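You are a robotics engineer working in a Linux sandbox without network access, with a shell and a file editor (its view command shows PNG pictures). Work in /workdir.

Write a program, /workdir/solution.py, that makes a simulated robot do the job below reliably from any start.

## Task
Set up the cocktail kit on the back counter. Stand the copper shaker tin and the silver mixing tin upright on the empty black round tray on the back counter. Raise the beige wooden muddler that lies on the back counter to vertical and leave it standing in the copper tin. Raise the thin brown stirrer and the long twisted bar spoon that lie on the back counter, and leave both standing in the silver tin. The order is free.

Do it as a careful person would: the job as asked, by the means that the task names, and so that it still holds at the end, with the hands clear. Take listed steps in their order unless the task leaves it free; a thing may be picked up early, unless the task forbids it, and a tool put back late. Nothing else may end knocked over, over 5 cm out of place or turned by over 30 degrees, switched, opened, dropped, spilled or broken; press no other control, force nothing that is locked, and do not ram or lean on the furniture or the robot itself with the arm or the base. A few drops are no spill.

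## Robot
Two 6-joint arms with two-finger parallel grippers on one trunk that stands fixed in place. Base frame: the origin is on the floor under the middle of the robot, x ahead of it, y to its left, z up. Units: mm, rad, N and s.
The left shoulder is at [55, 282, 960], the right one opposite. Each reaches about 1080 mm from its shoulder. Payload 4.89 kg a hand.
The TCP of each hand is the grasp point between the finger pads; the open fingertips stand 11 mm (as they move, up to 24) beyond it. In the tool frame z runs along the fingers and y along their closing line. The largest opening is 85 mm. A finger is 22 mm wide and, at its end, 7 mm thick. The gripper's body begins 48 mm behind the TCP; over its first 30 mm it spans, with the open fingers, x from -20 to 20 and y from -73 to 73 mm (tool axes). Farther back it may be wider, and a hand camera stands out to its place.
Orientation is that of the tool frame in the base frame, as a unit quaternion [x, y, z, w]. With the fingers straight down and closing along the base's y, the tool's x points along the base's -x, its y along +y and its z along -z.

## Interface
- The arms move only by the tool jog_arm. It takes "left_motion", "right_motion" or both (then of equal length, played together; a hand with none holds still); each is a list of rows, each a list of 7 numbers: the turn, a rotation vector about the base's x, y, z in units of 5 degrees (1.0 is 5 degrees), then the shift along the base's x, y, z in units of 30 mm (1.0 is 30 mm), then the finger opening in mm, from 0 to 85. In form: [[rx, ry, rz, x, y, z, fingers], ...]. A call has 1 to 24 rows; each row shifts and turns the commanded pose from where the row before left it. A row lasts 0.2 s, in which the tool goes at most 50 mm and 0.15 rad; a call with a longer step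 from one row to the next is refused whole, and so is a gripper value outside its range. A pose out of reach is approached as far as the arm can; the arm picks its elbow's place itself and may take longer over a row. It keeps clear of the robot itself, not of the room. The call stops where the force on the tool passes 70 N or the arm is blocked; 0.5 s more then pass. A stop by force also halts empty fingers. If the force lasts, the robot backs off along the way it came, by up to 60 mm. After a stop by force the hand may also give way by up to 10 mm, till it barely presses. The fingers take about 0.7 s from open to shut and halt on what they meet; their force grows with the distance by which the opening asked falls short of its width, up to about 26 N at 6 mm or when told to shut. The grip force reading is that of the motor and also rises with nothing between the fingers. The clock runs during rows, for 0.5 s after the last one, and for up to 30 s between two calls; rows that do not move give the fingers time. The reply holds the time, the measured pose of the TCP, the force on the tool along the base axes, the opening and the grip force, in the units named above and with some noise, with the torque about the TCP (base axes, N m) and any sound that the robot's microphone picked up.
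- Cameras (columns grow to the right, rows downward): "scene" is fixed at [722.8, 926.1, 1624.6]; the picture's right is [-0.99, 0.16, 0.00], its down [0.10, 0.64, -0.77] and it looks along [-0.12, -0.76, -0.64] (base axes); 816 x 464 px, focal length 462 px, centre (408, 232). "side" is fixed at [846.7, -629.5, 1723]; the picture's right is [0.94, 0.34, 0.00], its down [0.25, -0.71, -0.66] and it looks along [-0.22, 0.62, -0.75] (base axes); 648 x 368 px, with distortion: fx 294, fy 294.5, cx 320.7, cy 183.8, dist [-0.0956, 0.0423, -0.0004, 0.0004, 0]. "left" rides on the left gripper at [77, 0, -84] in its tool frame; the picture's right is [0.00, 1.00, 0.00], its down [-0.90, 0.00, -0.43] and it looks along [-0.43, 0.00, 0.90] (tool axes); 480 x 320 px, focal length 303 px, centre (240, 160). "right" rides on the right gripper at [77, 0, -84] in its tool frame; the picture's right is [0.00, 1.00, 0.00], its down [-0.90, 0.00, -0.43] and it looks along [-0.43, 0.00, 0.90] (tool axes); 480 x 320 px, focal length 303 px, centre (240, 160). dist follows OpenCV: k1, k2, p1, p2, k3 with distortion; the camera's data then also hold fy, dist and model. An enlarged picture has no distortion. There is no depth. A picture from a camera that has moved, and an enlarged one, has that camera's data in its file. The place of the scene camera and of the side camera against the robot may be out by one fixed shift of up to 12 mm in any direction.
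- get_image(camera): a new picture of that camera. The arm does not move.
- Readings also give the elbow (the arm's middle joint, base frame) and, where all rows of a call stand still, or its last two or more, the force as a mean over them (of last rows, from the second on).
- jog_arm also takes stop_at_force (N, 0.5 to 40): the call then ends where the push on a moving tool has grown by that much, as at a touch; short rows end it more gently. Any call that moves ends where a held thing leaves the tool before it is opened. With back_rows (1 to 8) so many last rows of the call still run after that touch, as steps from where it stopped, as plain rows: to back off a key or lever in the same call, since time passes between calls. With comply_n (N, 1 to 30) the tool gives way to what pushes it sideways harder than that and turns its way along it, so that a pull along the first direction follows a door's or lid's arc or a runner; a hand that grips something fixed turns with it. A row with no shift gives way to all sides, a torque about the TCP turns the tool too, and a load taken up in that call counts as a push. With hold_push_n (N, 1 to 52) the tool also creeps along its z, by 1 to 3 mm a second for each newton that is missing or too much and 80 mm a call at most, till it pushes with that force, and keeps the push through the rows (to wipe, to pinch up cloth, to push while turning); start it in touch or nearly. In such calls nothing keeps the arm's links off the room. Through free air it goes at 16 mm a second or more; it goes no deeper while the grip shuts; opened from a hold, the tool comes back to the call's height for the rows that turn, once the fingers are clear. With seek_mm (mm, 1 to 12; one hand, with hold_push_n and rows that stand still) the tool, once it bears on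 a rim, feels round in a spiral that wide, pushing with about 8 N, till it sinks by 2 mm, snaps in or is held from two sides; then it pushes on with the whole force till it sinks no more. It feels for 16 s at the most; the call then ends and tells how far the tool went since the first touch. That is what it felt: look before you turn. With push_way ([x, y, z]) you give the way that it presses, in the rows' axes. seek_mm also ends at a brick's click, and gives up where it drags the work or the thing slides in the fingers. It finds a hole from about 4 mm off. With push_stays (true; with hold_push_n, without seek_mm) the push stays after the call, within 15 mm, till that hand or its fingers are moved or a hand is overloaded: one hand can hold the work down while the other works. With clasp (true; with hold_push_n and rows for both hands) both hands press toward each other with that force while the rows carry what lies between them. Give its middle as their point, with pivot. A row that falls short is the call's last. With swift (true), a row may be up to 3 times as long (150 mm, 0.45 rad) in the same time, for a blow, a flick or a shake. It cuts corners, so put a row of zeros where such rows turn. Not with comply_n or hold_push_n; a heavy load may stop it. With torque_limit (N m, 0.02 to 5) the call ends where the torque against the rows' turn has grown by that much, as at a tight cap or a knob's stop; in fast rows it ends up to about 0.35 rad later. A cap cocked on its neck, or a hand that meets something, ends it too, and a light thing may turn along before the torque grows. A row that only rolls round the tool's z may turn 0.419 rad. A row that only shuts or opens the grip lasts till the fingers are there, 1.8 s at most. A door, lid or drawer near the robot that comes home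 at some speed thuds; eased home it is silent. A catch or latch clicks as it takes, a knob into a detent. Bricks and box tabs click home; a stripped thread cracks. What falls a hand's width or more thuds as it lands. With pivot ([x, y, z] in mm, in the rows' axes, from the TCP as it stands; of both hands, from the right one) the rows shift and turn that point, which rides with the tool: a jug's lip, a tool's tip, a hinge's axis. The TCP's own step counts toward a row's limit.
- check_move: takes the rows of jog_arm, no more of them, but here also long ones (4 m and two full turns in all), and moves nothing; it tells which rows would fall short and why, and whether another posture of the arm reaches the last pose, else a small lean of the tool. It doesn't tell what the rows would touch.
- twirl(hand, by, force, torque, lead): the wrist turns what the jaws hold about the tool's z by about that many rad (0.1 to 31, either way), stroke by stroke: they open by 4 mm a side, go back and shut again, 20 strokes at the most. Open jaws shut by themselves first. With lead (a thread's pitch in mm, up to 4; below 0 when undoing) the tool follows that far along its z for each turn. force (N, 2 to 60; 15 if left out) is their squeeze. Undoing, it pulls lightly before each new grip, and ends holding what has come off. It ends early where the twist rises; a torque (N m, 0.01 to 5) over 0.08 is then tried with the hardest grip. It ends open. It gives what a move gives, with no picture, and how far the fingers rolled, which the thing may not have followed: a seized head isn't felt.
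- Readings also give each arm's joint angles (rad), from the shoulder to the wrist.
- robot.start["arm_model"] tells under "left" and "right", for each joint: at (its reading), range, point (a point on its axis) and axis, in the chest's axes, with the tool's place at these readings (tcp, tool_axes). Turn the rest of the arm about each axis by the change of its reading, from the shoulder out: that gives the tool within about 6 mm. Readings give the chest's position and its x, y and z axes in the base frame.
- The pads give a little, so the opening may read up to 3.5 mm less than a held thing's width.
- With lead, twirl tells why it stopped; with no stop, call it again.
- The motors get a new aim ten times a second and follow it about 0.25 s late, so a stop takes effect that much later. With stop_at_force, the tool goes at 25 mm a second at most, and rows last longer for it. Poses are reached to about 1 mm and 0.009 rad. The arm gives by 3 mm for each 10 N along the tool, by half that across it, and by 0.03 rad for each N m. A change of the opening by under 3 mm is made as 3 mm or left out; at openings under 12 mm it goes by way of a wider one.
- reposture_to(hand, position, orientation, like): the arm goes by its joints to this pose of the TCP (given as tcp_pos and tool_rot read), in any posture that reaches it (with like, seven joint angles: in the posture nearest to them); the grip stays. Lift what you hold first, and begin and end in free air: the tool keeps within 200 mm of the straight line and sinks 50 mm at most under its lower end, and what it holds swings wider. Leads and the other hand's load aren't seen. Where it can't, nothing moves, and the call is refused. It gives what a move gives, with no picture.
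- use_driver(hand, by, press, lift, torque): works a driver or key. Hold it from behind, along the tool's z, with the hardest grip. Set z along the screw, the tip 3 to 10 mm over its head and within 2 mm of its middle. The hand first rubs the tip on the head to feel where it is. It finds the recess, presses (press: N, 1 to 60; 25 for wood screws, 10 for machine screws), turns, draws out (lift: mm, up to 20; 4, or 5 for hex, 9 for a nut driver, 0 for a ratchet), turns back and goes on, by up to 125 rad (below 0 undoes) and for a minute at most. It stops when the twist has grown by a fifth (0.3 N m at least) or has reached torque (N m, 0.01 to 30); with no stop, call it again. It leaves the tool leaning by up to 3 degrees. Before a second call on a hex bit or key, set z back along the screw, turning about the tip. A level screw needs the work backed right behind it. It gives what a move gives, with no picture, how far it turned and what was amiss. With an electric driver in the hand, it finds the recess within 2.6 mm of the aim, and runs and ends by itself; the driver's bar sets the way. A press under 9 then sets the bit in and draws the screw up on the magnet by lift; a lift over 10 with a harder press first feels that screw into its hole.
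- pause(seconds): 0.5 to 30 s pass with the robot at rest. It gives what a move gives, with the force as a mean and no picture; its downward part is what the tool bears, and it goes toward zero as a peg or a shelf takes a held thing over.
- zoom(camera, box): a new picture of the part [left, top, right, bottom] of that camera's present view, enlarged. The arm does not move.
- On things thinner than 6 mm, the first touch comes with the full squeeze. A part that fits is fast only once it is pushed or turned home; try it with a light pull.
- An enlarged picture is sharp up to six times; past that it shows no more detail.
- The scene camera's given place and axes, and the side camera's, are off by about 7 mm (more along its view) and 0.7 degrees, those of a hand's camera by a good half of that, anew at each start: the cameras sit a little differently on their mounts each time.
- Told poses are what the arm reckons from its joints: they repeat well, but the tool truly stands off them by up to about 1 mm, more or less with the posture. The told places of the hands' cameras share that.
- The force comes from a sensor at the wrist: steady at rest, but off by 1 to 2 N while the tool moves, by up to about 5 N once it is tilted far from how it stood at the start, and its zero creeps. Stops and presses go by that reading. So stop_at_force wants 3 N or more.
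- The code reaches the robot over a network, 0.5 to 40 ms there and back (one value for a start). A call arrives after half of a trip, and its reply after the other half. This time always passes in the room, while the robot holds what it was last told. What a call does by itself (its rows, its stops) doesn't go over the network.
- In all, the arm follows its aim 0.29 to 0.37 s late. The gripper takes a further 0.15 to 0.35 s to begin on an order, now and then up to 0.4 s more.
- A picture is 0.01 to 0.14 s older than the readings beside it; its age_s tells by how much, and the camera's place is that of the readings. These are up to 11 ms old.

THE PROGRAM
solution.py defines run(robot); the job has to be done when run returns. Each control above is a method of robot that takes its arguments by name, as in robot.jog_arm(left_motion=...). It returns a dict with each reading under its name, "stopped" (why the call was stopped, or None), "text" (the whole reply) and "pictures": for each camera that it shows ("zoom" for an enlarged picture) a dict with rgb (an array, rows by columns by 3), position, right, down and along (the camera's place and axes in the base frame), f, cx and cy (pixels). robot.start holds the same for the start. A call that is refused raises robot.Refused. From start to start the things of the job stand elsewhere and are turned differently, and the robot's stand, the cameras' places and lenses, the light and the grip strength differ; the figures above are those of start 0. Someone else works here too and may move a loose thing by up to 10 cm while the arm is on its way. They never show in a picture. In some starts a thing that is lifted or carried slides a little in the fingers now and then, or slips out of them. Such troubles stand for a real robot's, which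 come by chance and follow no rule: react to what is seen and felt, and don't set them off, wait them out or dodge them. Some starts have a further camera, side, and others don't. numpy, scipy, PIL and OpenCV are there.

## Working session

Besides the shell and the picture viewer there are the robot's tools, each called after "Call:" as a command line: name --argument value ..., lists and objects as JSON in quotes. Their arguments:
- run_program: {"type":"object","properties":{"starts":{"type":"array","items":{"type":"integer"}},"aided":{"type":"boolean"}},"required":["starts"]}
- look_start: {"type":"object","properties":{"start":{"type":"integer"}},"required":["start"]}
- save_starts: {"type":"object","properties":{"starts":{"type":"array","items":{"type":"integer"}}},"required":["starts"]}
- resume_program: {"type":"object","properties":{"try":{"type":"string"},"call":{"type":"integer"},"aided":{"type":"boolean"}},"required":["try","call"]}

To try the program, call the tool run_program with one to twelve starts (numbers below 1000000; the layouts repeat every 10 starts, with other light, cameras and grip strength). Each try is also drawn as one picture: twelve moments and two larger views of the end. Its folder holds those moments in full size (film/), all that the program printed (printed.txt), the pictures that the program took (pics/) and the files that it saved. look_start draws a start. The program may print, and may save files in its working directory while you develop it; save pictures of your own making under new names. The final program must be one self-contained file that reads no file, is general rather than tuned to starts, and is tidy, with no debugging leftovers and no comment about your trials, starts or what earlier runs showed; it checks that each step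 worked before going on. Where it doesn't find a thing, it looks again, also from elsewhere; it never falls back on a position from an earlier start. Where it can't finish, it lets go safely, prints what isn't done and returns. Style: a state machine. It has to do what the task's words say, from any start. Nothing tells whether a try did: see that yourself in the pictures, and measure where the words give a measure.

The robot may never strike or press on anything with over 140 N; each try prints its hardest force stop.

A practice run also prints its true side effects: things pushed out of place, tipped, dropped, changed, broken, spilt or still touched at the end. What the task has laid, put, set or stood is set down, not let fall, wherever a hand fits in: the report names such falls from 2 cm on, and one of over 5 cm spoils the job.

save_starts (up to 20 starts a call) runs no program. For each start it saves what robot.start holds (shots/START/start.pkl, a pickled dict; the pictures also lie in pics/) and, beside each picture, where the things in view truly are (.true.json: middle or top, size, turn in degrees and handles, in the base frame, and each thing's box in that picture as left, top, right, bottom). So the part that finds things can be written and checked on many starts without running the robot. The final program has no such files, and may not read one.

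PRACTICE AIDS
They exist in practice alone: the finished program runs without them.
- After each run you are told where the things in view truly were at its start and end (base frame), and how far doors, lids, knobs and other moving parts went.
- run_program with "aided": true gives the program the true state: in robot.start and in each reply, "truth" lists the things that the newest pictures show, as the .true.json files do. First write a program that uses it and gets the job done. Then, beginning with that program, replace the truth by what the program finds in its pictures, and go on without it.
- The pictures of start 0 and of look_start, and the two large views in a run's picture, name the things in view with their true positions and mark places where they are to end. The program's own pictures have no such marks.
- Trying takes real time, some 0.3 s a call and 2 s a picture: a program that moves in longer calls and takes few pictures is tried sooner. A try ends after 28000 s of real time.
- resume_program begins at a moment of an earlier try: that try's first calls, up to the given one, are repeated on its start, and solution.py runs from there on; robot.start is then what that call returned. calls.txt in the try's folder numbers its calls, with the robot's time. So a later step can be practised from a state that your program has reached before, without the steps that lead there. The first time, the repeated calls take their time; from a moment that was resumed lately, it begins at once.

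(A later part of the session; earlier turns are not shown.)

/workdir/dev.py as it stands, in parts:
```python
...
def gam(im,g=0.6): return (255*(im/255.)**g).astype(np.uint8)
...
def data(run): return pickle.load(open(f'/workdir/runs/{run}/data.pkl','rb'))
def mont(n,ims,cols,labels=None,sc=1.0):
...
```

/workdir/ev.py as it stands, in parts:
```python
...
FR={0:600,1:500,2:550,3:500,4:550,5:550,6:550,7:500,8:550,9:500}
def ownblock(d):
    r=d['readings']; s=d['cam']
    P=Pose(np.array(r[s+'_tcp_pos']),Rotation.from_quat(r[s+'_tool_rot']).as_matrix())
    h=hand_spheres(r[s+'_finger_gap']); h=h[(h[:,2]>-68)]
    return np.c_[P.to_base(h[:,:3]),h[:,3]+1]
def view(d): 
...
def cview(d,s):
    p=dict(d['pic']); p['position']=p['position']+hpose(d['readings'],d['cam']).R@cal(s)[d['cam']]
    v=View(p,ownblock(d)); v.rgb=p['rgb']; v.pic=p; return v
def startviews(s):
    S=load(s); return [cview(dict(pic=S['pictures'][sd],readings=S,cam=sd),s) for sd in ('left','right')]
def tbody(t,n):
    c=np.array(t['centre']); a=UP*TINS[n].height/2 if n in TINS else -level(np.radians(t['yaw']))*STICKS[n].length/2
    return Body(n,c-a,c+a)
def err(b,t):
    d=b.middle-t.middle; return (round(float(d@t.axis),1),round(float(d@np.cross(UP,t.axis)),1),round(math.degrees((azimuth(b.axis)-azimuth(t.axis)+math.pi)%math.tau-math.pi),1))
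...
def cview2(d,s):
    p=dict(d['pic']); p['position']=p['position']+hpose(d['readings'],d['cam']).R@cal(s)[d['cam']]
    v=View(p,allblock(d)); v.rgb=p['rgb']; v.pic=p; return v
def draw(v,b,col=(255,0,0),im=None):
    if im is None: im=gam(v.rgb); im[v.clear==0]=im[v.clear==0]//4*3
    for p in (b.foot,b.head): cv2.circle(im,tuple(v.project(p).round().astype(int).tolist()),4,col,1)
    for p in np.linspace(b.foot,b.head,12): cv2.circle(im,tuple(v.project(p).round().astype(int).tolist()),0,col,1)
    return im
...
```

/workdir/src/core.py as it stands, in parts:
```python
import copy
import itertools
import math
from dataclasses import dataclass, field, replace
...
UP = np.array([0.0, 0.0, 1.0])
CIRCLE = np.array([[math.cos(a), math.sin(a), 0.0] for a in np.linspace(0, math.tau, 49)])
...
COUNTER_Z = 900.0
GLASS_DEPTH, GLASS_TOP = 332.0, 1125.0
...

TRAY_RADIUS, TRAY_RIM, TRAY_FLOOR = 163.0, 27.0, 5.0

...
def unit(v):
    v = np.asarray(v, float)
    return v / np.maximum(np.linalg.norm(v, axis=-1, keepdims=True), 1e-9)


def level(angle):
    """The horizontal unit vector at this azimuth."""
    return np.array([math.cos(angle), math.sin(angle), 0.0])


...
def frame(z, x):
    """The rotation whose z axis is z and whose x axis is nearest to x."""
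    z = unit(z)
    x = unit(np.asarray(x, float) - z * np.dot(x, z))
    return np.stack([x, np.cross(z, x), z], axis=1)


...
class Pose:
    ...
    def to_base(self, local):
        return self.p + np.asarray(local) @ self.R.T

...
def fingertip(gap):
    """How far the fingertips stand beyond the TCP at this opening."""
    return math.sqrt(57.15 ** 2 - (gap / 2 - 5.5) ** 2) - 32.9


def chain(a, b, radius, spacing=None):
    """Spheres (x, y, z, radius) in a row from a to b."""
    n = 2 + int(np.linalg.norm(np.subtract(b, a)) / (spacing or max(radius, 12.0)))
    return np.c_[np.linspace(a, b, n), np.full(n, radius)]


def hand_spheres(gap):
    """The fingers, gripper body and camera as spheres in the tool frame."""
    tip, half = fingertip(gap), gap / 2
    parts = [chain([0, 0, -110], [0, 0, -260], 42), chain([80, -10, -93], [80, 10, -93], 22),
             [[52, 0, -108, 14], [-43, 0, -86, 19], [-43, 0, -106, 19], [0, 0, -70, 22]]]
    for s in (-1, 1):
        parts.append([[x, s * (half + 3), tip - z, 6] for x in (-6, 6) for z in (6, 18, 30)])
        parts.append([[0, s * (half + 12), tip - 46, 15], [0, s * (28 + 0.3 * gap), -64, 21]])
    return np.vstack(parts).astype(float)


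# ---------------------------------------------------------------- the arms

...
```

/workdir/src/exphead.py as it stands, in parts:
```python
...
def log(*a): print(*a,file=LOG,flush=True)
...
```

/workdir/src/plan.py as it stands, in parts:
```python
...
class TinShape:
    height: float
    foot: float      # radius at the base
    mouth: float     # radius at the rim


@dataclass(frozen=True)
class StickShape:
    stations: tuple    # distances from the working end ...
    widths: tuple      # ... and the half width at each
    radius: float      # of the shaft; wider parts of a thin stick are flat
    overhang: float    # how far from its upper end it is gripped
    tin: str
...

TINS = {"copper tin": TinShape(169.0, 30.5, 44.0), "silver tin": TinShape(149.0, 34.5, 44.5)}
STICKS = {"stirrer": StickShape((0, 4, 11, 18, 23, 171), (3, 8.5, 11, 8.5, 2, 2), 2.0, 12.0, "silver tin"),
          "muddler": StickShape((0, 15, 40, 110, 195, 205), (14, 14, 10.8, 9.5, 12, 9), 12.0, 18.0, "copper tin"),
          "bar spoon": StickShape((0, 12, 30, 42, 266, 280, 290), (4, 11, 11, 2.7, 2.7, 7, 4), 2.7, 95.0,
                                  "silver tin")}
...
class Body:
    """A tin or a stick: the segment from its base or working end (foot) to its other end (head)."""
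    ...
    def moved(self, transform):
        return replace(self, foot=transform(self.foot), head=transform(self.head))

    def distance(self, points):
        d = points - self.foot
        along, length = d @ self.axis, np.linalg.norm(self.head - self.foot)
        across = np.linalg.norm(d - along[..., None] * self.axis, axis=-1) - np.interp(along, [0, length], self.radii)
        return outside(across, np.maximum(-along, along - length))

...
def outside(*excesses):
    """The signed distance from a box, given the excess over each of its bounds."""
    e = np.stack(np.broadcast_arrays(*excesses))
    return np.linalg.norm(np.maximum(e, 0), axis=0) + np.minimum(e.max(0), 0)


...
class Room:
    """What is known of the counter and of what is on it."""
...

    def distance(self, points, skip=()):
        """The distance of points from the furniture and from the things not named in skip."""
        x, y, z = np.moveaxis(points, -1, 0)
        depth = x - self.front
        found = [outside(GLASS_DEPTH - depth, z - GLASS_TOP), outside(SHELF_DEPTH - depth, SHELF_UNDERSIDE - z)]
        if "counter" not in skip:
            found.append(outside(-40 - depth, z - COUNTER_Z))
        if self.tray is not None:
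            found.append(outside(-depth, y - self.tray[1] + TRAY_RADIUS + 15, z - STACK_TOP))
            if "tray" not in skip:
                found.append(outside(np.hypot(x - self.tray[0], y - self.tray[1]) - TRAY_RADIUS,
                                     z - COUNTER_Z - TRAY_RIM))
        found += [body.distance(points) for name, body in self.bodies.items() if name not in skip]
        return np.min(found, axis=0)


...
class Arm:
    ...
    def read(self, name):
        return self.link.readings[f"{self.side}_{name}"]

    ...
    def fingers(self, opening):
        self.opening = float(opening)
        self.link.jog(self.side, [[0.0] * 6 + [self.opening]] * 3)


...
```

```bash
cd /workdir && cat > src/vision.py <<'E'


# ---------------------------------------------------------------- pictures

def blur(image, sigma):
    return cv2.GaussianBlur(image, (0, 0), sigma)


class View:
    """A picture with its camera. Spheres (x, y, z, radius) that stand in the way are masked out."""

    def __init__(self, picture, blockers=()):
        self.eye = np.array(picture["position"], float)
        self.axes = np.array([picture["right"], picture["down"], picture["along"]], float)
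        self.focal, self.centre = picture["f"], np.array([picture["cx"], picture["cy"]]) - 0.5
        red, green, blue = np.moveaxis(np.log(picture["rgb"].astype(np.float32) + 10), -1, 0)
        self.light, self.redness = (red + 2 * green + blue) / 4, red - green
        self.warmth = red - blue - np.float32(np.percentile(red - blue, 25))
        self.clear = np.ones(self.light.shape, np.float32)
        self.cache = {}
        for *centre, radius in blockers:
            depth = (centre - self.eye) @ self.axes[2]
            if depth > max(radius, 0.4 * np.linalg.norm(centre - self.eye)):
                cv2.circle(self.clear, tuple(map(int, self.project(np.array(centre)))),
                           int(self.focal * radius / depth), 0, -1)

    def project(self, points):
        local = (points - self.eye) @ self.axes.T
        return self.centre + self.focal * local[..., :2] / np.maximum(local[..., 2:], 1.0)

    def pixel_size(self, points):
        """The size in mm of a pixel at these points."""
        return float(np.median(np.linalg.norm(points - self.eye, axis=-1))) / self.focal

    def without(self, bodies, front=None):
        """This view with the bodies masked out and, given the counter's front, all but the free counter top."""
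        view = copy.copy(self)
        view.clear, view.cache = self.clear.copy(), {}
        for body in bodies:
            ring = CIRCLE @ frame(body.axis, (0.6, 0.7, 0.4)).T
            ends = (body.foot - 4 * body.axis, body.head + 4 * body.axis)
            outline = np.vstack([end + ring * (radius + 5) for end, radius in zip(ends, body.radii)])
            outline = outline[(outline - self.eye) @ self.axes[2] > 10]
            if len(outline) > 2:
                cv2.fillConvexPoly(view.clear, cv2.convexHull(self.project(outline).astype(np.int32)), 0)
        if front is not None:
            pixels = np.moveaxis(np.indices(self.clear.shape)[::-1], 0, -1)
            rays = (pixels - self.centre) / self.focal @ self.axes[:2] + self.axes[2]
            depth = self.eye[0] + rays[..., 0] * (COUNTER_Z - self.eye[2]) / np.minimum(rays[..., 2], -1e-3) - front
            view.clear[(depth < 5) | (depth > GLASS_DEPTH)] = 0
        return view

    def sample(self, image, points):
        """The image where these points show, zero outside."""
        flat = self.project(points).reshape(-1, 2).astype(np.float32)
        padded = np.resize(flat, (-(-len(flat) // 1024), 1024, 2))
        values = cv2.remap(image, padded, None, cv2.INTER_LINEAR)
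        return values.reshape(-1, *image.shape[2:])[:len(flat)].reshape(*points.shape[:-1], *image.shape[2:])

    def edges(self, sigma):
        """Per pixel: the direction of the edge as a doubled angle, as long as it is plain (0 to 1), and the mask."""
        if not self.cache.keys() >= {0}:
            tensor = 0
            for channel in (blur(self.light, 0.7), 0.5 * blur(self.warmth, 1.0)):
                gy, gx = np.gradient(channel)
                tensor = tensor + blur(np.dstack([gy * gy - gx * gx, -2 * gx * gy, gx * gx + gy * gy]), 0.7)
            strength = np.sqrt(tensor[..., 2:]) + 1e-6
            field_ = tensor[..., :2] / strength / (strength + 2 * np.percentile(strength, 30) + 0.01)
            self.cache[0] = np.dstack([field_ * self.clear[..., None], self.clear]).astype(np.float32)
        if sigma not in self.cache:
            self.cache[sigma] = blur(self.cache[0], sigma)
        return self.cache[sigma]

    def support(self, curves, spread):
        """For each piece of the curves: how well an edge runs along it within spread mm, and if it is in view."""
        dx, dy = np.moveaxis(unit(np.diff(self.project(curves), axis=-2)), -1, 0)
        sigma = round(spread / self.pixel_size(curves[..., 0, :]))
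        cos, sin, clear = np.moveaxis(self.sample(self.edges(sigma), (curves[..., 1:, :] + curves[..., :-1, :]) / 2),
                                      -1, 0)
        return cos * (dx * dx - dy * dy) + sin * 2 * dx * dy, clear

    def mark(self, name, pixel):
        """What sets a stick off from its surroundings (by about 1), the mask, and the width of the blur in mm."""
        sigma = max(0.8, round((3.6 if name == "bar spoon" else 1.6) / pixel) / 2)
        if (name, sigma) not in self.cache:
            if name == "bar spoon":
                image = np.sqrt(np.maximum(cv2.cornerMinEigenVal(self.light, 3, 3), 0)) / 0.08
            elif name == "stirrer":
                image = (self.redness + 0.4 * self.warmth) / 0.12
            else:
                image = (np.minimum(self.warmth, 0.45) + 0.5 * self.light) / 0.35
            self.cache[name, sigma] = np.dstack([blur(image, sigma), self.clear])
        return self.cache[name, sigma], sigma * pixel


@dataclass
class Sighting:
    body: Body
    score: float
    seen: float = 1.0    # the part of it that was in view


def grid(*ranges):
    return np.stack(np.meshgrid(*[np.arange(*r) for r in ranges], indexing="ij"), -1).reshape(-1, len(ranges))


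def peaks(candidates, scores, apart, count):
    """The best candidates that lie apart from each other."""
    scores, found = scores.copy(), []
    for _ in range(count):
        found.append(candidates[scores.argmax()])
        scores[(np.abs(candidates - found[-1]) < apart).all(1)] = -np.inf
    return found


def climb(score, start, steps, rounds):
    """Raises score, which takes rows of parameters, from start by a search on ever finer grids."""
    best, steps = np.array(start, float), np.array(steps, float)
    span = 2 if len(best) <= 3 else 1
    moves = grid(*[(-span, span + 1)] * len(best))
    moves = moves[np.argsort(np.abs(moves).sum(1), kind="stable")]
    for _ in range(rounds):
        for _ in range(6):
            scores = score(best + moves * steps)
            move = moves[scores.argmax()]
            best += move * steps
            if np.abs(move).max() < span:
                break
        steps /= 2
    return best, float(scores.max())


# ---------------------------------------------------------------- finding the counter, the tray and the tins

def camera_error(view, hand, gap):
    """How far a hand's camera sits from its told place (tool axes), by the light side faces of the fingers."""
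    tip, inner, outer, length = fingertip(gap), gap / 2 + 1.8, gap / 2 + 7.1, 35.0
    along, across = np.linspace(tip - length + 3, tip - 3, 6), np.linspace(inner + 1.2, outer - 1.2, 3)
    border = [[11, y, z, 0, way, 0] for y, way in ((inner, 1), (outer, -1)) for z in along]
    border += [[11, y, z, 0, 0, way] for z, way in ((tip - length, 1.6), (tip, -1.6)) for y in across]
    points, inward = np.hsplit(np.vstack([border, np.array(border) * [1, -1, 1, 1, -1, 1]]), 2)
    light = np.dstack([blur(view.light, 0.8), np.ones_like(view.light)])

    def contrast(shifts, inset=0.5):
        on, off = (view.sample(light, hand.to_base(points + way * inset * inward - shifts[:, None])) for way in (1, -1))
        return np.where(off[..., 1] > 0.99, np.tanh((on - off)[..., 0] / 0.4), 0.7).mean(1)

    shifts = grid((-12, 12.5), (-10, 10.5), (-12, 16.5))
    error, score = climb(contrast, shifts[contrast(shifts, 0.9).argmax()], (0.5, 0.5, 0.5), 3)
    return error if score > 0.7 else np.zeros(3)


def mean_support(views, curves, spread):
    """The mean support of each curve in the views; a curve that is hardly in view gets little."""
    support, clear = np.sum([view.support(curves, spread) for view in views], axis=(0, -1))
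    return support / (clear + 10)


def find_front(views):
    """The x of the counter's front edge: the farthest long straight line before the bare top."""
    xs = np.arange(380.0, 760.0)
    lines = np.stack(np.broadcast_arrays(xs[:, None], np.arange(-500.0, 700.0, 15.0), COUNTER_Z), axis=-1)
    plain = xs[mean_support(views, lines, 0) > 0.36]
    return float(plain.max()) if len(plain) else None


def find_tray(views, places):
    """The middle (x, y) of the empty tray near one of these places; a tray full of glasses looks cluttered."""
    def rim(p, spread=0):
        return mean_support(views, np.c_[p, np.full(len(p), COUNTER_Z + TRAY_RIM)][:, None] + TRAY_RADIUS * CIRCLE,
                            spread)

    def clutter(p):
        floor = np.r_[p, COUNTER_Z] + np.vstack([radius * CIRCLE for radius in (30, 60, 90, 115)])
        edges = np.vstack([view.sample(view.edges(0), floor) for view in views])
        return np.hypot(edges[:, 0], edges[:, 1]).sum() / (edges[:, 2].sum() + 1)

    fits = [climb(rim, place, (3, 3), 3) for place in peaks(places, rim(places, 2.5), 60, 4)]
    place, support = max(fits, key=lambda fit: fit[1] - clutter(fit[0]))
    return place if support > 0.3 and clutter(place) < 0.33 else None


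def tin_support(views, shape, feet, axes, spread, pieces=48):
    """How well the outline of a tin at each of these places follows the edges in the views."""
    total = seen = 0
    for view in views:
        rise = ((view.eye - feet) * axes).sum(1, keepdims=True)
        out = view.eye - feet - rise * axes
        girth = shape.radius(rise)
        graze = np.arccos(np.clip(girth / (np.linalg.norm(out, axis=1, keepdims=True) + 1e-6), -1, 1))
        out = unit(out)
        side = np.cross(axes, out)

        def wall(angle, height):
            return (feet[:, None] + height[..., None] * axes[:, None]
                    + (shape.radius(height) * np.cos(angle))[..., None] * out[:, None]
                    + (shape.radius(height) * np.sin(angle))[..., None] * side[:, None])

        sweep, run = np.linspace(-1, 1, pieces + 1)[None], np.linspace(0, shape.height, pieces // 3 + 1)[None]
        curves = [(wall(sweep * np.where(rise > shape.height, math.pi, graze), run[:, -1:]), 1.0),
                  (wall(sweep[:, ::4] * np.where(rise < 0, math.pi, graze), run[:, :1]), graze / 2),
                  (wall(graze, run), graze > 0), (wall(-graze, run), graze > 0)]
        for curve, weight in curves:
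            support, clear = view.support(curve, spread)
            total, seen = total + (support * weight).sum(1), seen + (clear * weight).sum(1)
    return total / (seen + 0.5 * pieces)


def best_tin(views, name, placing, candidates, steps):
    """The best sighting of a tin near the candidates, which placing turns into feet and axes."""
    shape = TINS[name]

    def score(p, spread=0, pieces=48):
        return tin_support(views, shape, *placing(p), spread, pieces)

    def coloured(tin):
        points = np.linspace(tin.foot, tin.head, 12)[:, None] + 15 * CIRCLE[::8]
        warmth, clear = np.sum([view.sample(np.dstack([view.warmth * view.clear, view.clear]), points)
                                for view in views], axis=(0, 1, 2))
        return (warmth / (clear + 1) > 0.4) == (name == "copper tin")

    steps = np.array(steps, float)
    rough = np.concatenate([score(part, steps[0], 24) for part in np.array_split(candidates, len(candidates) // 9000 + 1)])
    found = [Sighting(None, 0.0)]
    for start in peaks(candidates, rough, 7 * steps, 6):
        fit, support = climb(score, climb(lambda p: score(p, steps[0] / 2), start, steps, 1)[0], steps / 2, 3)
        (foot,), (axis,) = placing(fit[None])
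        tin = Body(name, foot, foot + axis * shape.height)
        if coloured(tin):
            found.append(Sighting(tin, support))
    return max(found, key=lambda sighting: sighting.score)


def find_standing_tin(views, name, room, places):
    def placing(p):
        return np.c_[p, room.floor(p)], np.tile(UP, (len(p), 1))

    return best_tin(views, name, placing, places, (2.5, 2.5))


def find_fallen_tin(views, name, room, places):
    """A tin that lies on its side, perhaps with one end on the tray's rim."""
    shape = TINS[name]

    def placing(p):
        x, y, yaw, slope, lift = p.T
        axes = np.c_[np.cos(yaw) * np.cos(slope), np.sin(yaw) * np.cos(slope), np.sin(slope)]
        half = axes[:, 2] * shape.height / 2
        z = COUNTER_Z + 2 + lift + np.maximum(shape.foot * np.cos(slope) + half, shape.mouth * np.cos(slope) - half)
        return np.c_[x, y, z] - axes * shape.height / 2, axes

    attitudes = grid((0, math.tau, math.tau / 30), (shape.taper - 0.2, shape.taper + 0.21, 0.2), (0, 1))
    candidates = np.c_[np.repeat(places, len(attitudes), axis=0), np.tile(attitudes, (len(places), 1))]
    return best_tin(views, name, placing, candidates, (5, 5, 0.06, 0.06, 3))


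def find_held_tin(view, tin, hand):
    """Where a tin that was gripped at this place has got to; it can slide and swing between the pads."""
    local, pivot = tin.moved(hand.to_local), np.array([0.0, 0.0, 12.0])
    tangent = unit(np.cross(local.axis, (0, 1, 0)))

    def placing(p):
        swing = Rotation.from_rotvec(p[:, 2:3] * [0, 1, 0] + p[:, 3:4] * tangent)
        feet = swing.apply(local.foot - pivot + p[:, :1] * local.axis + p[:, 1:2] * tangent) + pivot
        return hand.to_base(feet + p[:, 4:5] * [0, 1, 0]), swing.apply(local.axis) @ hand.R.T

    slips = grid((-36, 7, 3), (-18, 19, 3), (-0.5, 0.51, 0.05), (-0.1, 0.11, 0.1), (0, 1))
    return best_tin([view], tin.name, placing, slips, (1.5, 1.5, 0.025, 0.03, 1))


# ---------------------------------------------------------------- finding the sticks

def ridge(view, name, origins, axes, stations, shown=True):
    """How plainly the shaft of a stick runs along each of these lines (up to 1)."""
    points = origins[:, None] + stations[:, None] * axes[:, None]
    across = unit(np.cross(axes, origins - view.eye))[:, None]
    image, fuzz = view.mark(name, view.pixel_size(origins + stations.mean() * axes))
    core, beside = 0.5 * STICKS[name].radius, 1.2 * STICKS[name].radius + 3.5 * fuzz
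    mark, clear = np.moveaxis([view.sample(image, points + offset * across)
                               for offset in (-core, core, -beside, beside)], -1, 0)
    clear = (clear.min(0) > 0.99) & shown
    plain = np.tanh(1.5 * np.maximum(mark[:2].mean(0) - mark[2:].max(0), 0))
    return (plain * clear).sum(1) / (clear.sum(1) + 0.1 * len(stations))


def silhouette(view, name, strip):
    """For a strip of points along a stick: how surely each shows the stick (0 to 1), and if it is in view."""
    mark, clear = np.moveaxis(view.sample(view.mark(name, view.pixel_size(strip))[0], strip), -1, 0)
    flanks = clear > 0.99
    flanks[:, 7:-7] = False
    clear = (clear > 0.99) & (flanks.sum(1, keepdims=True) >= 4)

    def against_flanks(values):
        return (values - np.ma.median(np.ma.array(values, mask=~flanks), axis=1).filled(0)[:, None]) * clear

    mark = against_flanks(mark)
    presence = 2 * mark / max(0.5, np.percentile(mark[:, 20:-20].max(1), 80)) - 0.5
    if name == "bar spoon":
        presence = np.maximum(presence, np.abs(against_flanks(view.sample(view.light, strip))) / 0.2 - 0.7)
    return np.clip(presence, 0, 1), clear


def trace(view, stick, slack, either_way=False):
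    """Fits the silhouette of a lying stick near its supposed place, up to slack along it."""
    name, shape = stick.name, STICKS[stick.name]
    s, t = np.arange(-slack, shape.length + slack + 1.0), np.arange(-24.0, 25.0)
    widths = np.maximum(np.interp(np.arange(shape.length + 1), shape.stations, shape.widths),
                        min(shape.widths) + 0.4 * view.pixel_size(stick.middle))
    template = np.clip(widths[:, None] + 0.5 - np.abs(t[6:-6]), 0, 1).astype(np.float32)
    for _ in range(2):
        axis, step = stick.axis, unit(np.cross(UP, stick.axis))
        if not shape.thin:
            step = step / abs(step @ unit(np.cross(axis, stick.middle - view.eye)))
        presence, clear = silhouette(view, name, stick.foot + s[:, None, None] * axis + t[:, None] * step)
        gain = ((presence - 0.5) * clear).astype(np.float32)
        fits = np.array([cv2.matchTemplate(gain, way.copy(), cv2.TM_CCORR)
                         for way in (template, template[::-1])[:1 + either_way]])
        fits -= 0.1 * np.abs(s[:fits.shape[1], None])
        flipped, first, shift = np.unravel_index(fits.argmax(), fits.shape)
        rows, placed = slice(first, first + len(template)), np.zeros_like(gain)
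        placed[rows, shift:shift + template.shape[1]] = template[::-1] if flipped else template
        weight = presence * ndimage.maximum_filter1d(placed, 9, axis=1)
        mass = weight.sum(1)
        lean, offset = np.polyfit(s, weight @ t / np.maximum(mass, 1e-6), 1, w=np.minimum(mass, 3) + 1e-3)
        ends = [stick.foot + at * axis + (offset + lean * at) * step for at in s[rows][[0, -1]]]
        stick = Body(name, *(ends[::-1] if flipped else ends))
    filled = 2 * max(float(fits.max()), 0) / ((placed * clear).sum() + 1)
    plain = ridge(view, name, stick.foot[None], stick.axis[None], np.arange(25, shape.length - 5, 4))[0]
    return Sighting(stick, float(filled * plain), float(clear[rows, 18 + shift].mean()))


def find_lying_stick(view, name, room, places):
    """The best sighting of a stick that lies across one of these places."""
    shape = STICKS[name]
    spots = np.c_[places, room.floor(places) + shape.radius]
    pixel = view.pixel_size(spots)
    mark, clear = np.moveaxis(view.mark(name, pixel)[0], -1, 0)
    strength = view.sample((mark - ndimage.grey_opening(mark, int(8 * shape.radius / pixel) + 5)) * clear, spots)
    spots = spots[np.argsort(-strength)[:1000 if shape.thin else 3000]][::1 if shape.thin else 3]
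    yaws = np.arange(0, math.pi, math.pi / 36)
    lines = np.c_[np.repeat(spots, len(yaws), axis=0), np.tile(yaws, len(spots))]

    def score(p, reach):
        return ridge(view, name, p[:, :3], np.c_[np.cos(p[:, 3]), np.sin(p[:, 3]), np.zeros(len(p))],
                     np.linspace(-reach, reach, 9))

    found = []
    for line in peaks(lines, score(lines, 32), (60, 60, 60, 0.3), 4):
        line, _ = climb(lambda p: score(np.c_[p[:, :2], np.full(len(p), line[2]), p[:, 2]], 50), line[[0, 1, 3]],
                        (1, 1, 0.02), 2)
        middle = np.r_[line[:2], room.floor(line[None, :2]) + shape.radius]
        half = level(line[2]) * shape.length / 2
        rough = trace(view, Body(name, middle - half, middle + half), int(shape.length / 2), either_way=True)
        found.append(trace(view, rough.body, 30, either_way=True))
    return max(found, key=lambda sighting: sighting.score * min(sighting.seen, 0.8))


def find_held_stick(view, stick, hand):
    """Where a stick that was gripped at this place has got to; it can swing between the pads."""
    hinge = hand.R[:, 1]
    reach = float((hand.p - stick.foot) @ stick.axis)

    def lines(swings):
        axes = Rotation.from_rotvec(swings[:, :1] * hinge).apply(stick.axis)
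        return stick.foot + stick.axis * reach + swings[:, 1:] * np.cross(hinge, axes), axes

    def score(swings):
        return ridge(view, stick.name, *lines(swings), -np.arange(25, reach - 30, 4))

    swings = grid((-0.7, 0.7, 0.012), (-14, 14.5))
    swing, plain = climb(score, swings[score(swings).argmax()], (0.005, 0.5), 2)
    (pinch,), (axis,) = lines(swing[None])
    return Sighting(Body(stick.name, pinch - axis * reach, pinch + axis * (STICKS[stick.name].length - reach)), plain)


def find_stick_in_tin(view, name, tin):
    """The best sighting of a stick that stands in the tin, seen over its rim and through its mouth."""
    shape, vessel = STICKS[name], TINS[tin.name]
    stations = np.arange(40, shape.length - 4, 3.0)

    def lines(p):
        feet = tin.foot + np.c_[p[:, :2], np.full(len(p), TIN_FLOOR)]
        return feet, unit(tin.head + np.c_[p[:, 2:], np.zeros(len(p))] - feet)

    def score(p):
        feet, axes = lines(p)
        points = feet[:, None] + stations[:, None] * axes[:, None]
        under = (tin.head[2] - points[..., 2:]) / (view.eye[2] - points[..., 2:])
        through = np.linalg.norm((points + under * (view.eye - points) - tin.head)[..., :2], axis=-1)
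        shown = (under[..., 0] < 0) | (through < vessel.mouth - 3)
        inside = (np.hypot(*p[:, :2].T) < vessel.foot + 2) & (np.hypot(*p[:, 2:].T) < vessel.mouth + 2)
        return ridge(view, name, feet, axes, stations, shown) * inside

    feet = grid((-30, 31, 6), (-30, 31, 6))
    tops = np.vstack([(vessel.mouth - shape.radius) * CIRCLE[:, :2], grid((-24, 25, 12), (-24, 25, 12))])
    leans = np.c_[np.repeat(feet, len(tops), axis=0), np.tile(tops, (len(feet), 1))]
    lean, plain = max((climb(score, start, (2, 2, 1.5, 1.5), 2) for start in peaks(leans, score(leans), 15, 4)),
                      key=lambda fit: fit[1])
    (foot,), (axis,) = lines(lean[None])
    return Sighting(Body(name, foot, foot + axis * shape.length), plain)
E
python3 - <<'E'
p=open('/workdir/src/plan.py').read()
p=p.replace('''    mouth: float     # radius at the rim
''','''    mouth: float     # radius at the rim

    @property
    def taper(self):
        return (self.mouth - self.foot) / self.height

    def radius(self, height):
        return self.foot + self.taper * height
''')
p=p.replace('''        across = np.linalg.norm(d - along[..., None] * self.axis, axis=-1) - np.interp(along, [0, length], self.radii)
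        return outside(across, np.maximum(-along, along - length))''','''        across = np.linalg.norm(d - along[..., None] * self.axis, axis=-1) - np.interp(along, [0, length], self.radii)
        return outside(np.abs(across) if self.name in TINS else across, np.maximum(-along, along - length))''')
p=p.replace('''    def distance(self, points):
        d = points''','''    def distance(self, points):
        """The distance of points from a stick, or from the wall of a tin."""
        d = points''')
p=p.replace('''    def distance(self, points, skip=()):''','''    def floor(self, places):
        """The height of what a thing would stand on at these places (x, y)."""
        if self.tray is None:
            return np.full(len(places), COUNTER_Z)
        return COUNTER_Z + TRAY_FLOOR * (np.linalg.norm(places - self.tray, axis=1) < TRAY_FLAT)

    def places(self, step, near=None, within=0.0):
        """A grid of places (x, y) on the free part of the counter, or those of them near a point."""
        right_end = -600.0 if self.tray is None else self.tray[1] - TRAY_RADIUS
        places = grid((self.front + 5, self.front + GLASS_DEPTH - 10, step), (right_end, 800, step))
        return places if near is None else places[np.linalg.norm(places - near[:2], axis=1) < within]

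    def distance(self, points, skip=()):''')
open('/workdir/src/plan.py','w').write(p)
c=open('/workdir/src/core.py').read()
c=c.replace('TRAY_RADIUS, TRAY_RIM, TRAY_FLOOR = 163.0, 27.0, 5.0','TRAY_RADIUS, TRAY_FLAT, TRAY_RIM, TRAY_FLOOR = 163.0, 138.0, 27.0, 5.0\nTIN_FLOOR = 3.0\n\n# The hand cameras: their place in the tool frame, and the angle between their view and the fingers.\nCAMERA_PLACE, CAMERA_TILT = np.array([77.0, 0.0, -84.0]), 0.444')
c=c.replace('import itertools\n','')
a=c.index('def hand_spheres'); b=c.index('# ---------------------------------------------------------------- the arms')
c=c[:a]+'''def finger_spheres(gap):
    """Both fingers with their linkages as spheres in the tool frame."""
    tip, half = fingertip(gap), gap / 2
    parts = [chain([x, half + 3.5, tip - 4], [x, half + 3.5, tip - 32], 4.5, 10) for x in (-6.5, 6.5)]
    parts += [chain([x, half + 7.7, tip - 45], [x, 13, -72], 8.5, 20) for x in (-11.5, 11.5)]
    parts += [[[0, half + 8, tip - 18, 7]], chain([0, half + 11, tip - 33], [0, 53 + 0.1 * gap, -62 - 0.28 * gap], 11, 22)]
    finger = np.vstack(parts)
    return np.vstack([finger, finger * [1, -1, 1, 1]])


def hand_spheres(gap):
    """The fingers, gripper body and camera as spheres in the tool frame."""
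    return np.vstack([finger_spheres(gap), chain([0, 0, -116], [0, 0, -260], 41, 30),
                      chain([80, -10, -93], [80, 10, -93], 22), chain([0, -20, -69], [0, 20, -69], 21),
                      [[52, 0, -108, 14], [-43, 0, -86, 19], [-43, 0, -106, 19]]])


'''+c[b:]
open('/workdir/src/core.py','w').write(c)
e=open('/workdir/ev.py').read()
e=e.replace("h=hand_spheres(r[s+'_finger_gap']); h=h[(h[:,2]>-68)]\n    return np.c_[P.to_base(h[:,:3]),h[:,3]+1]","h=finger_spheres(r[s+'_finger_gap'])\n    return np.c_[P.to_base(h[:,:3]),h[:,3]+2.5]")
open('/workdir/ev.py','w').write(e)
E
cat > t3.py <<'E'
from ev import *
ims=[];lab=[]
print([find_front(startviews(s))-FR[s%10] for s in range(20)])
for s in range(1,11):
    D=data(f'006_start{s}'); K=D[0]['known']; F=FR[s%10]; room=Room(F); t0=time.time()
    V=[cview(d,s) for d in D[:4]]
    room.tray=find_tray(V,room.places(6)); out=[(room.tray-K['medium round tray']['centre'][:2]).round()]
    for n in TINS:
        r=find_standing_tin([v.without(room.bodies.values()) for v in V],n,room,room.places(6)); room.bodies[n]=r.body; out+=[(r.body.foot-K[n]['centre'])[:2].round(),round(r.score,2)]
    for n in ('muddler','bar spoon','stirrer'):
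        r=max([find_lying_stick(v.without(room.bodies.values(),F if STICKS[n].thin else None),n,room,room.places(2.5,v.eye,520)) for v in V],key=lambda r:r.score*r.seen**2); room.bodies[n]=r.body; out+=[err(r.body,tbody(K[n],n)),round(r.score,2)]
    print(s,*out,'%.1f'%(time.time()-t0))
    for d in D:
        if d['tag'] in('done','final') and d['cam']=='right' and s in(3,4,5,10):
            v=cview2(d,s); im=gam(v.rgb); txt=f'{s}'
            for tn in TINS:
                r=find_standing_tin([v],tn,room,room.places(4,room.tray,150)); txt+=' %s%.2f'%(tn[0].upper(),r.score)
                if r.score>0.3:
                    for n in STICKS:
                        if STICKS[n].tin==tn:
                            q=find_stick_in_tin(v,n,r.body); txt+=' %s%.2f'%(n[0],q.score)
                            if q.score>0.3: draw(v,q.body,{'s':(0,255,0),'m':(0,0,255),'b':(255,0,0)}[n[0]],im)
            im[v.clear==0]//=2; ims.append(im); lab.append(txt)
mont('a',ims[:16],4,lab)
E
python3 t3.py
```

```text
[-2.0, 2.0, 0.0, 0.0, 2.0, -2.0, -2.0, -2.0, -1.0, -1.0, -1.0, -3.0, -1.0, 0.0, 0.0, 0.0, -5.0, -2.0, 0.0, -3.0]
1 [-4.  1.] [2. 0.] 0.71 [1. 0.] 0.54 (0.9, -1.1, 0.4) 0.82 (2.2, -2.5, 0.8) 0.65 (-3.1, 1.8, 0.3) 0.81 4.1
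2 [ 0. -2.] [ 1. -2.] 0.7 [-0. -2.] 0.54 (-0.0, -1.5, -0.3) 0.82 (0.5, 1.2, 0.7) 0.78 (-0.7, -1.8, 0.2) 0.76 4.2
3 [-3.  2.] [1. 1.] 0.63 [0. 2.] 0.49 (-5.8, 0.4, 0.1) 0.81 (5.8, 1.0, 0.0) 0.67 (-5.3, 1.5, -0.4) 0.86 4.6
4 [-1.  1.] [2. 0.] 0.63 [1. 1.] 0.55 (-0.8, 3.3, 0.0) 0.84 (-5.9, 0.0, -0.1) 0.56 (-7.1, 4.6, -0.1) 0.82 4.0
5 [-7.  2.] [-1.  1.] 0.65 [-1.  2.] 0.6 (-0.8, -1.6, -0.4) 0.81 (-1.5, -0.5, -0.3) 0.8 (-2.9, -1.2, -0.3) 0.77 4.1
6 [-6.  4.] [-2.  1.] 0.6 [-3.  2.] 0.5 (-3.9, 2.5, -0.1) 0.8 (4.1, -3.0, -0.8) 0.71 (-3.4, -5.1, -0.7) 0.68 4.1
7 [-6. -1.] [-1. -1.] 0.67 [-3. -2.] 0.49 (-0.4, -1.0, -0.5) 0.8 (-1.3, 2.0, 0.2) 0.73 (-1.9, 2.7, 0.7) 0.84 4.1
8 [-1.  1.] [ 1. -0.] 0.7 [ 2. -1.] 0.53 (-2.3, -0.1, -0.2) 0.8 (1.6, 0.1, 0.2) 0.65 (0.6, -1.0, 0.3) 0.7 4.1
9 [-6. -2.] [-1. -2.] 0.67 [-3. -2.] 0.6 (-4.0, -0.6, -0.5) 0.76 (0.4, 1.8, 0.6) 0.72 (-2.5, 4.4, 0.4) 0.62 4.1
10 [ 0. -1.] [ 0. -0.] 0.62 [ 1. -3.] 0.46 (-0.4, -4.4, -0.4) 0.78 (1.1, 2.5, 0.7) 0.71 (1.6, -4.4, 0.2) 0.79 4.3
```

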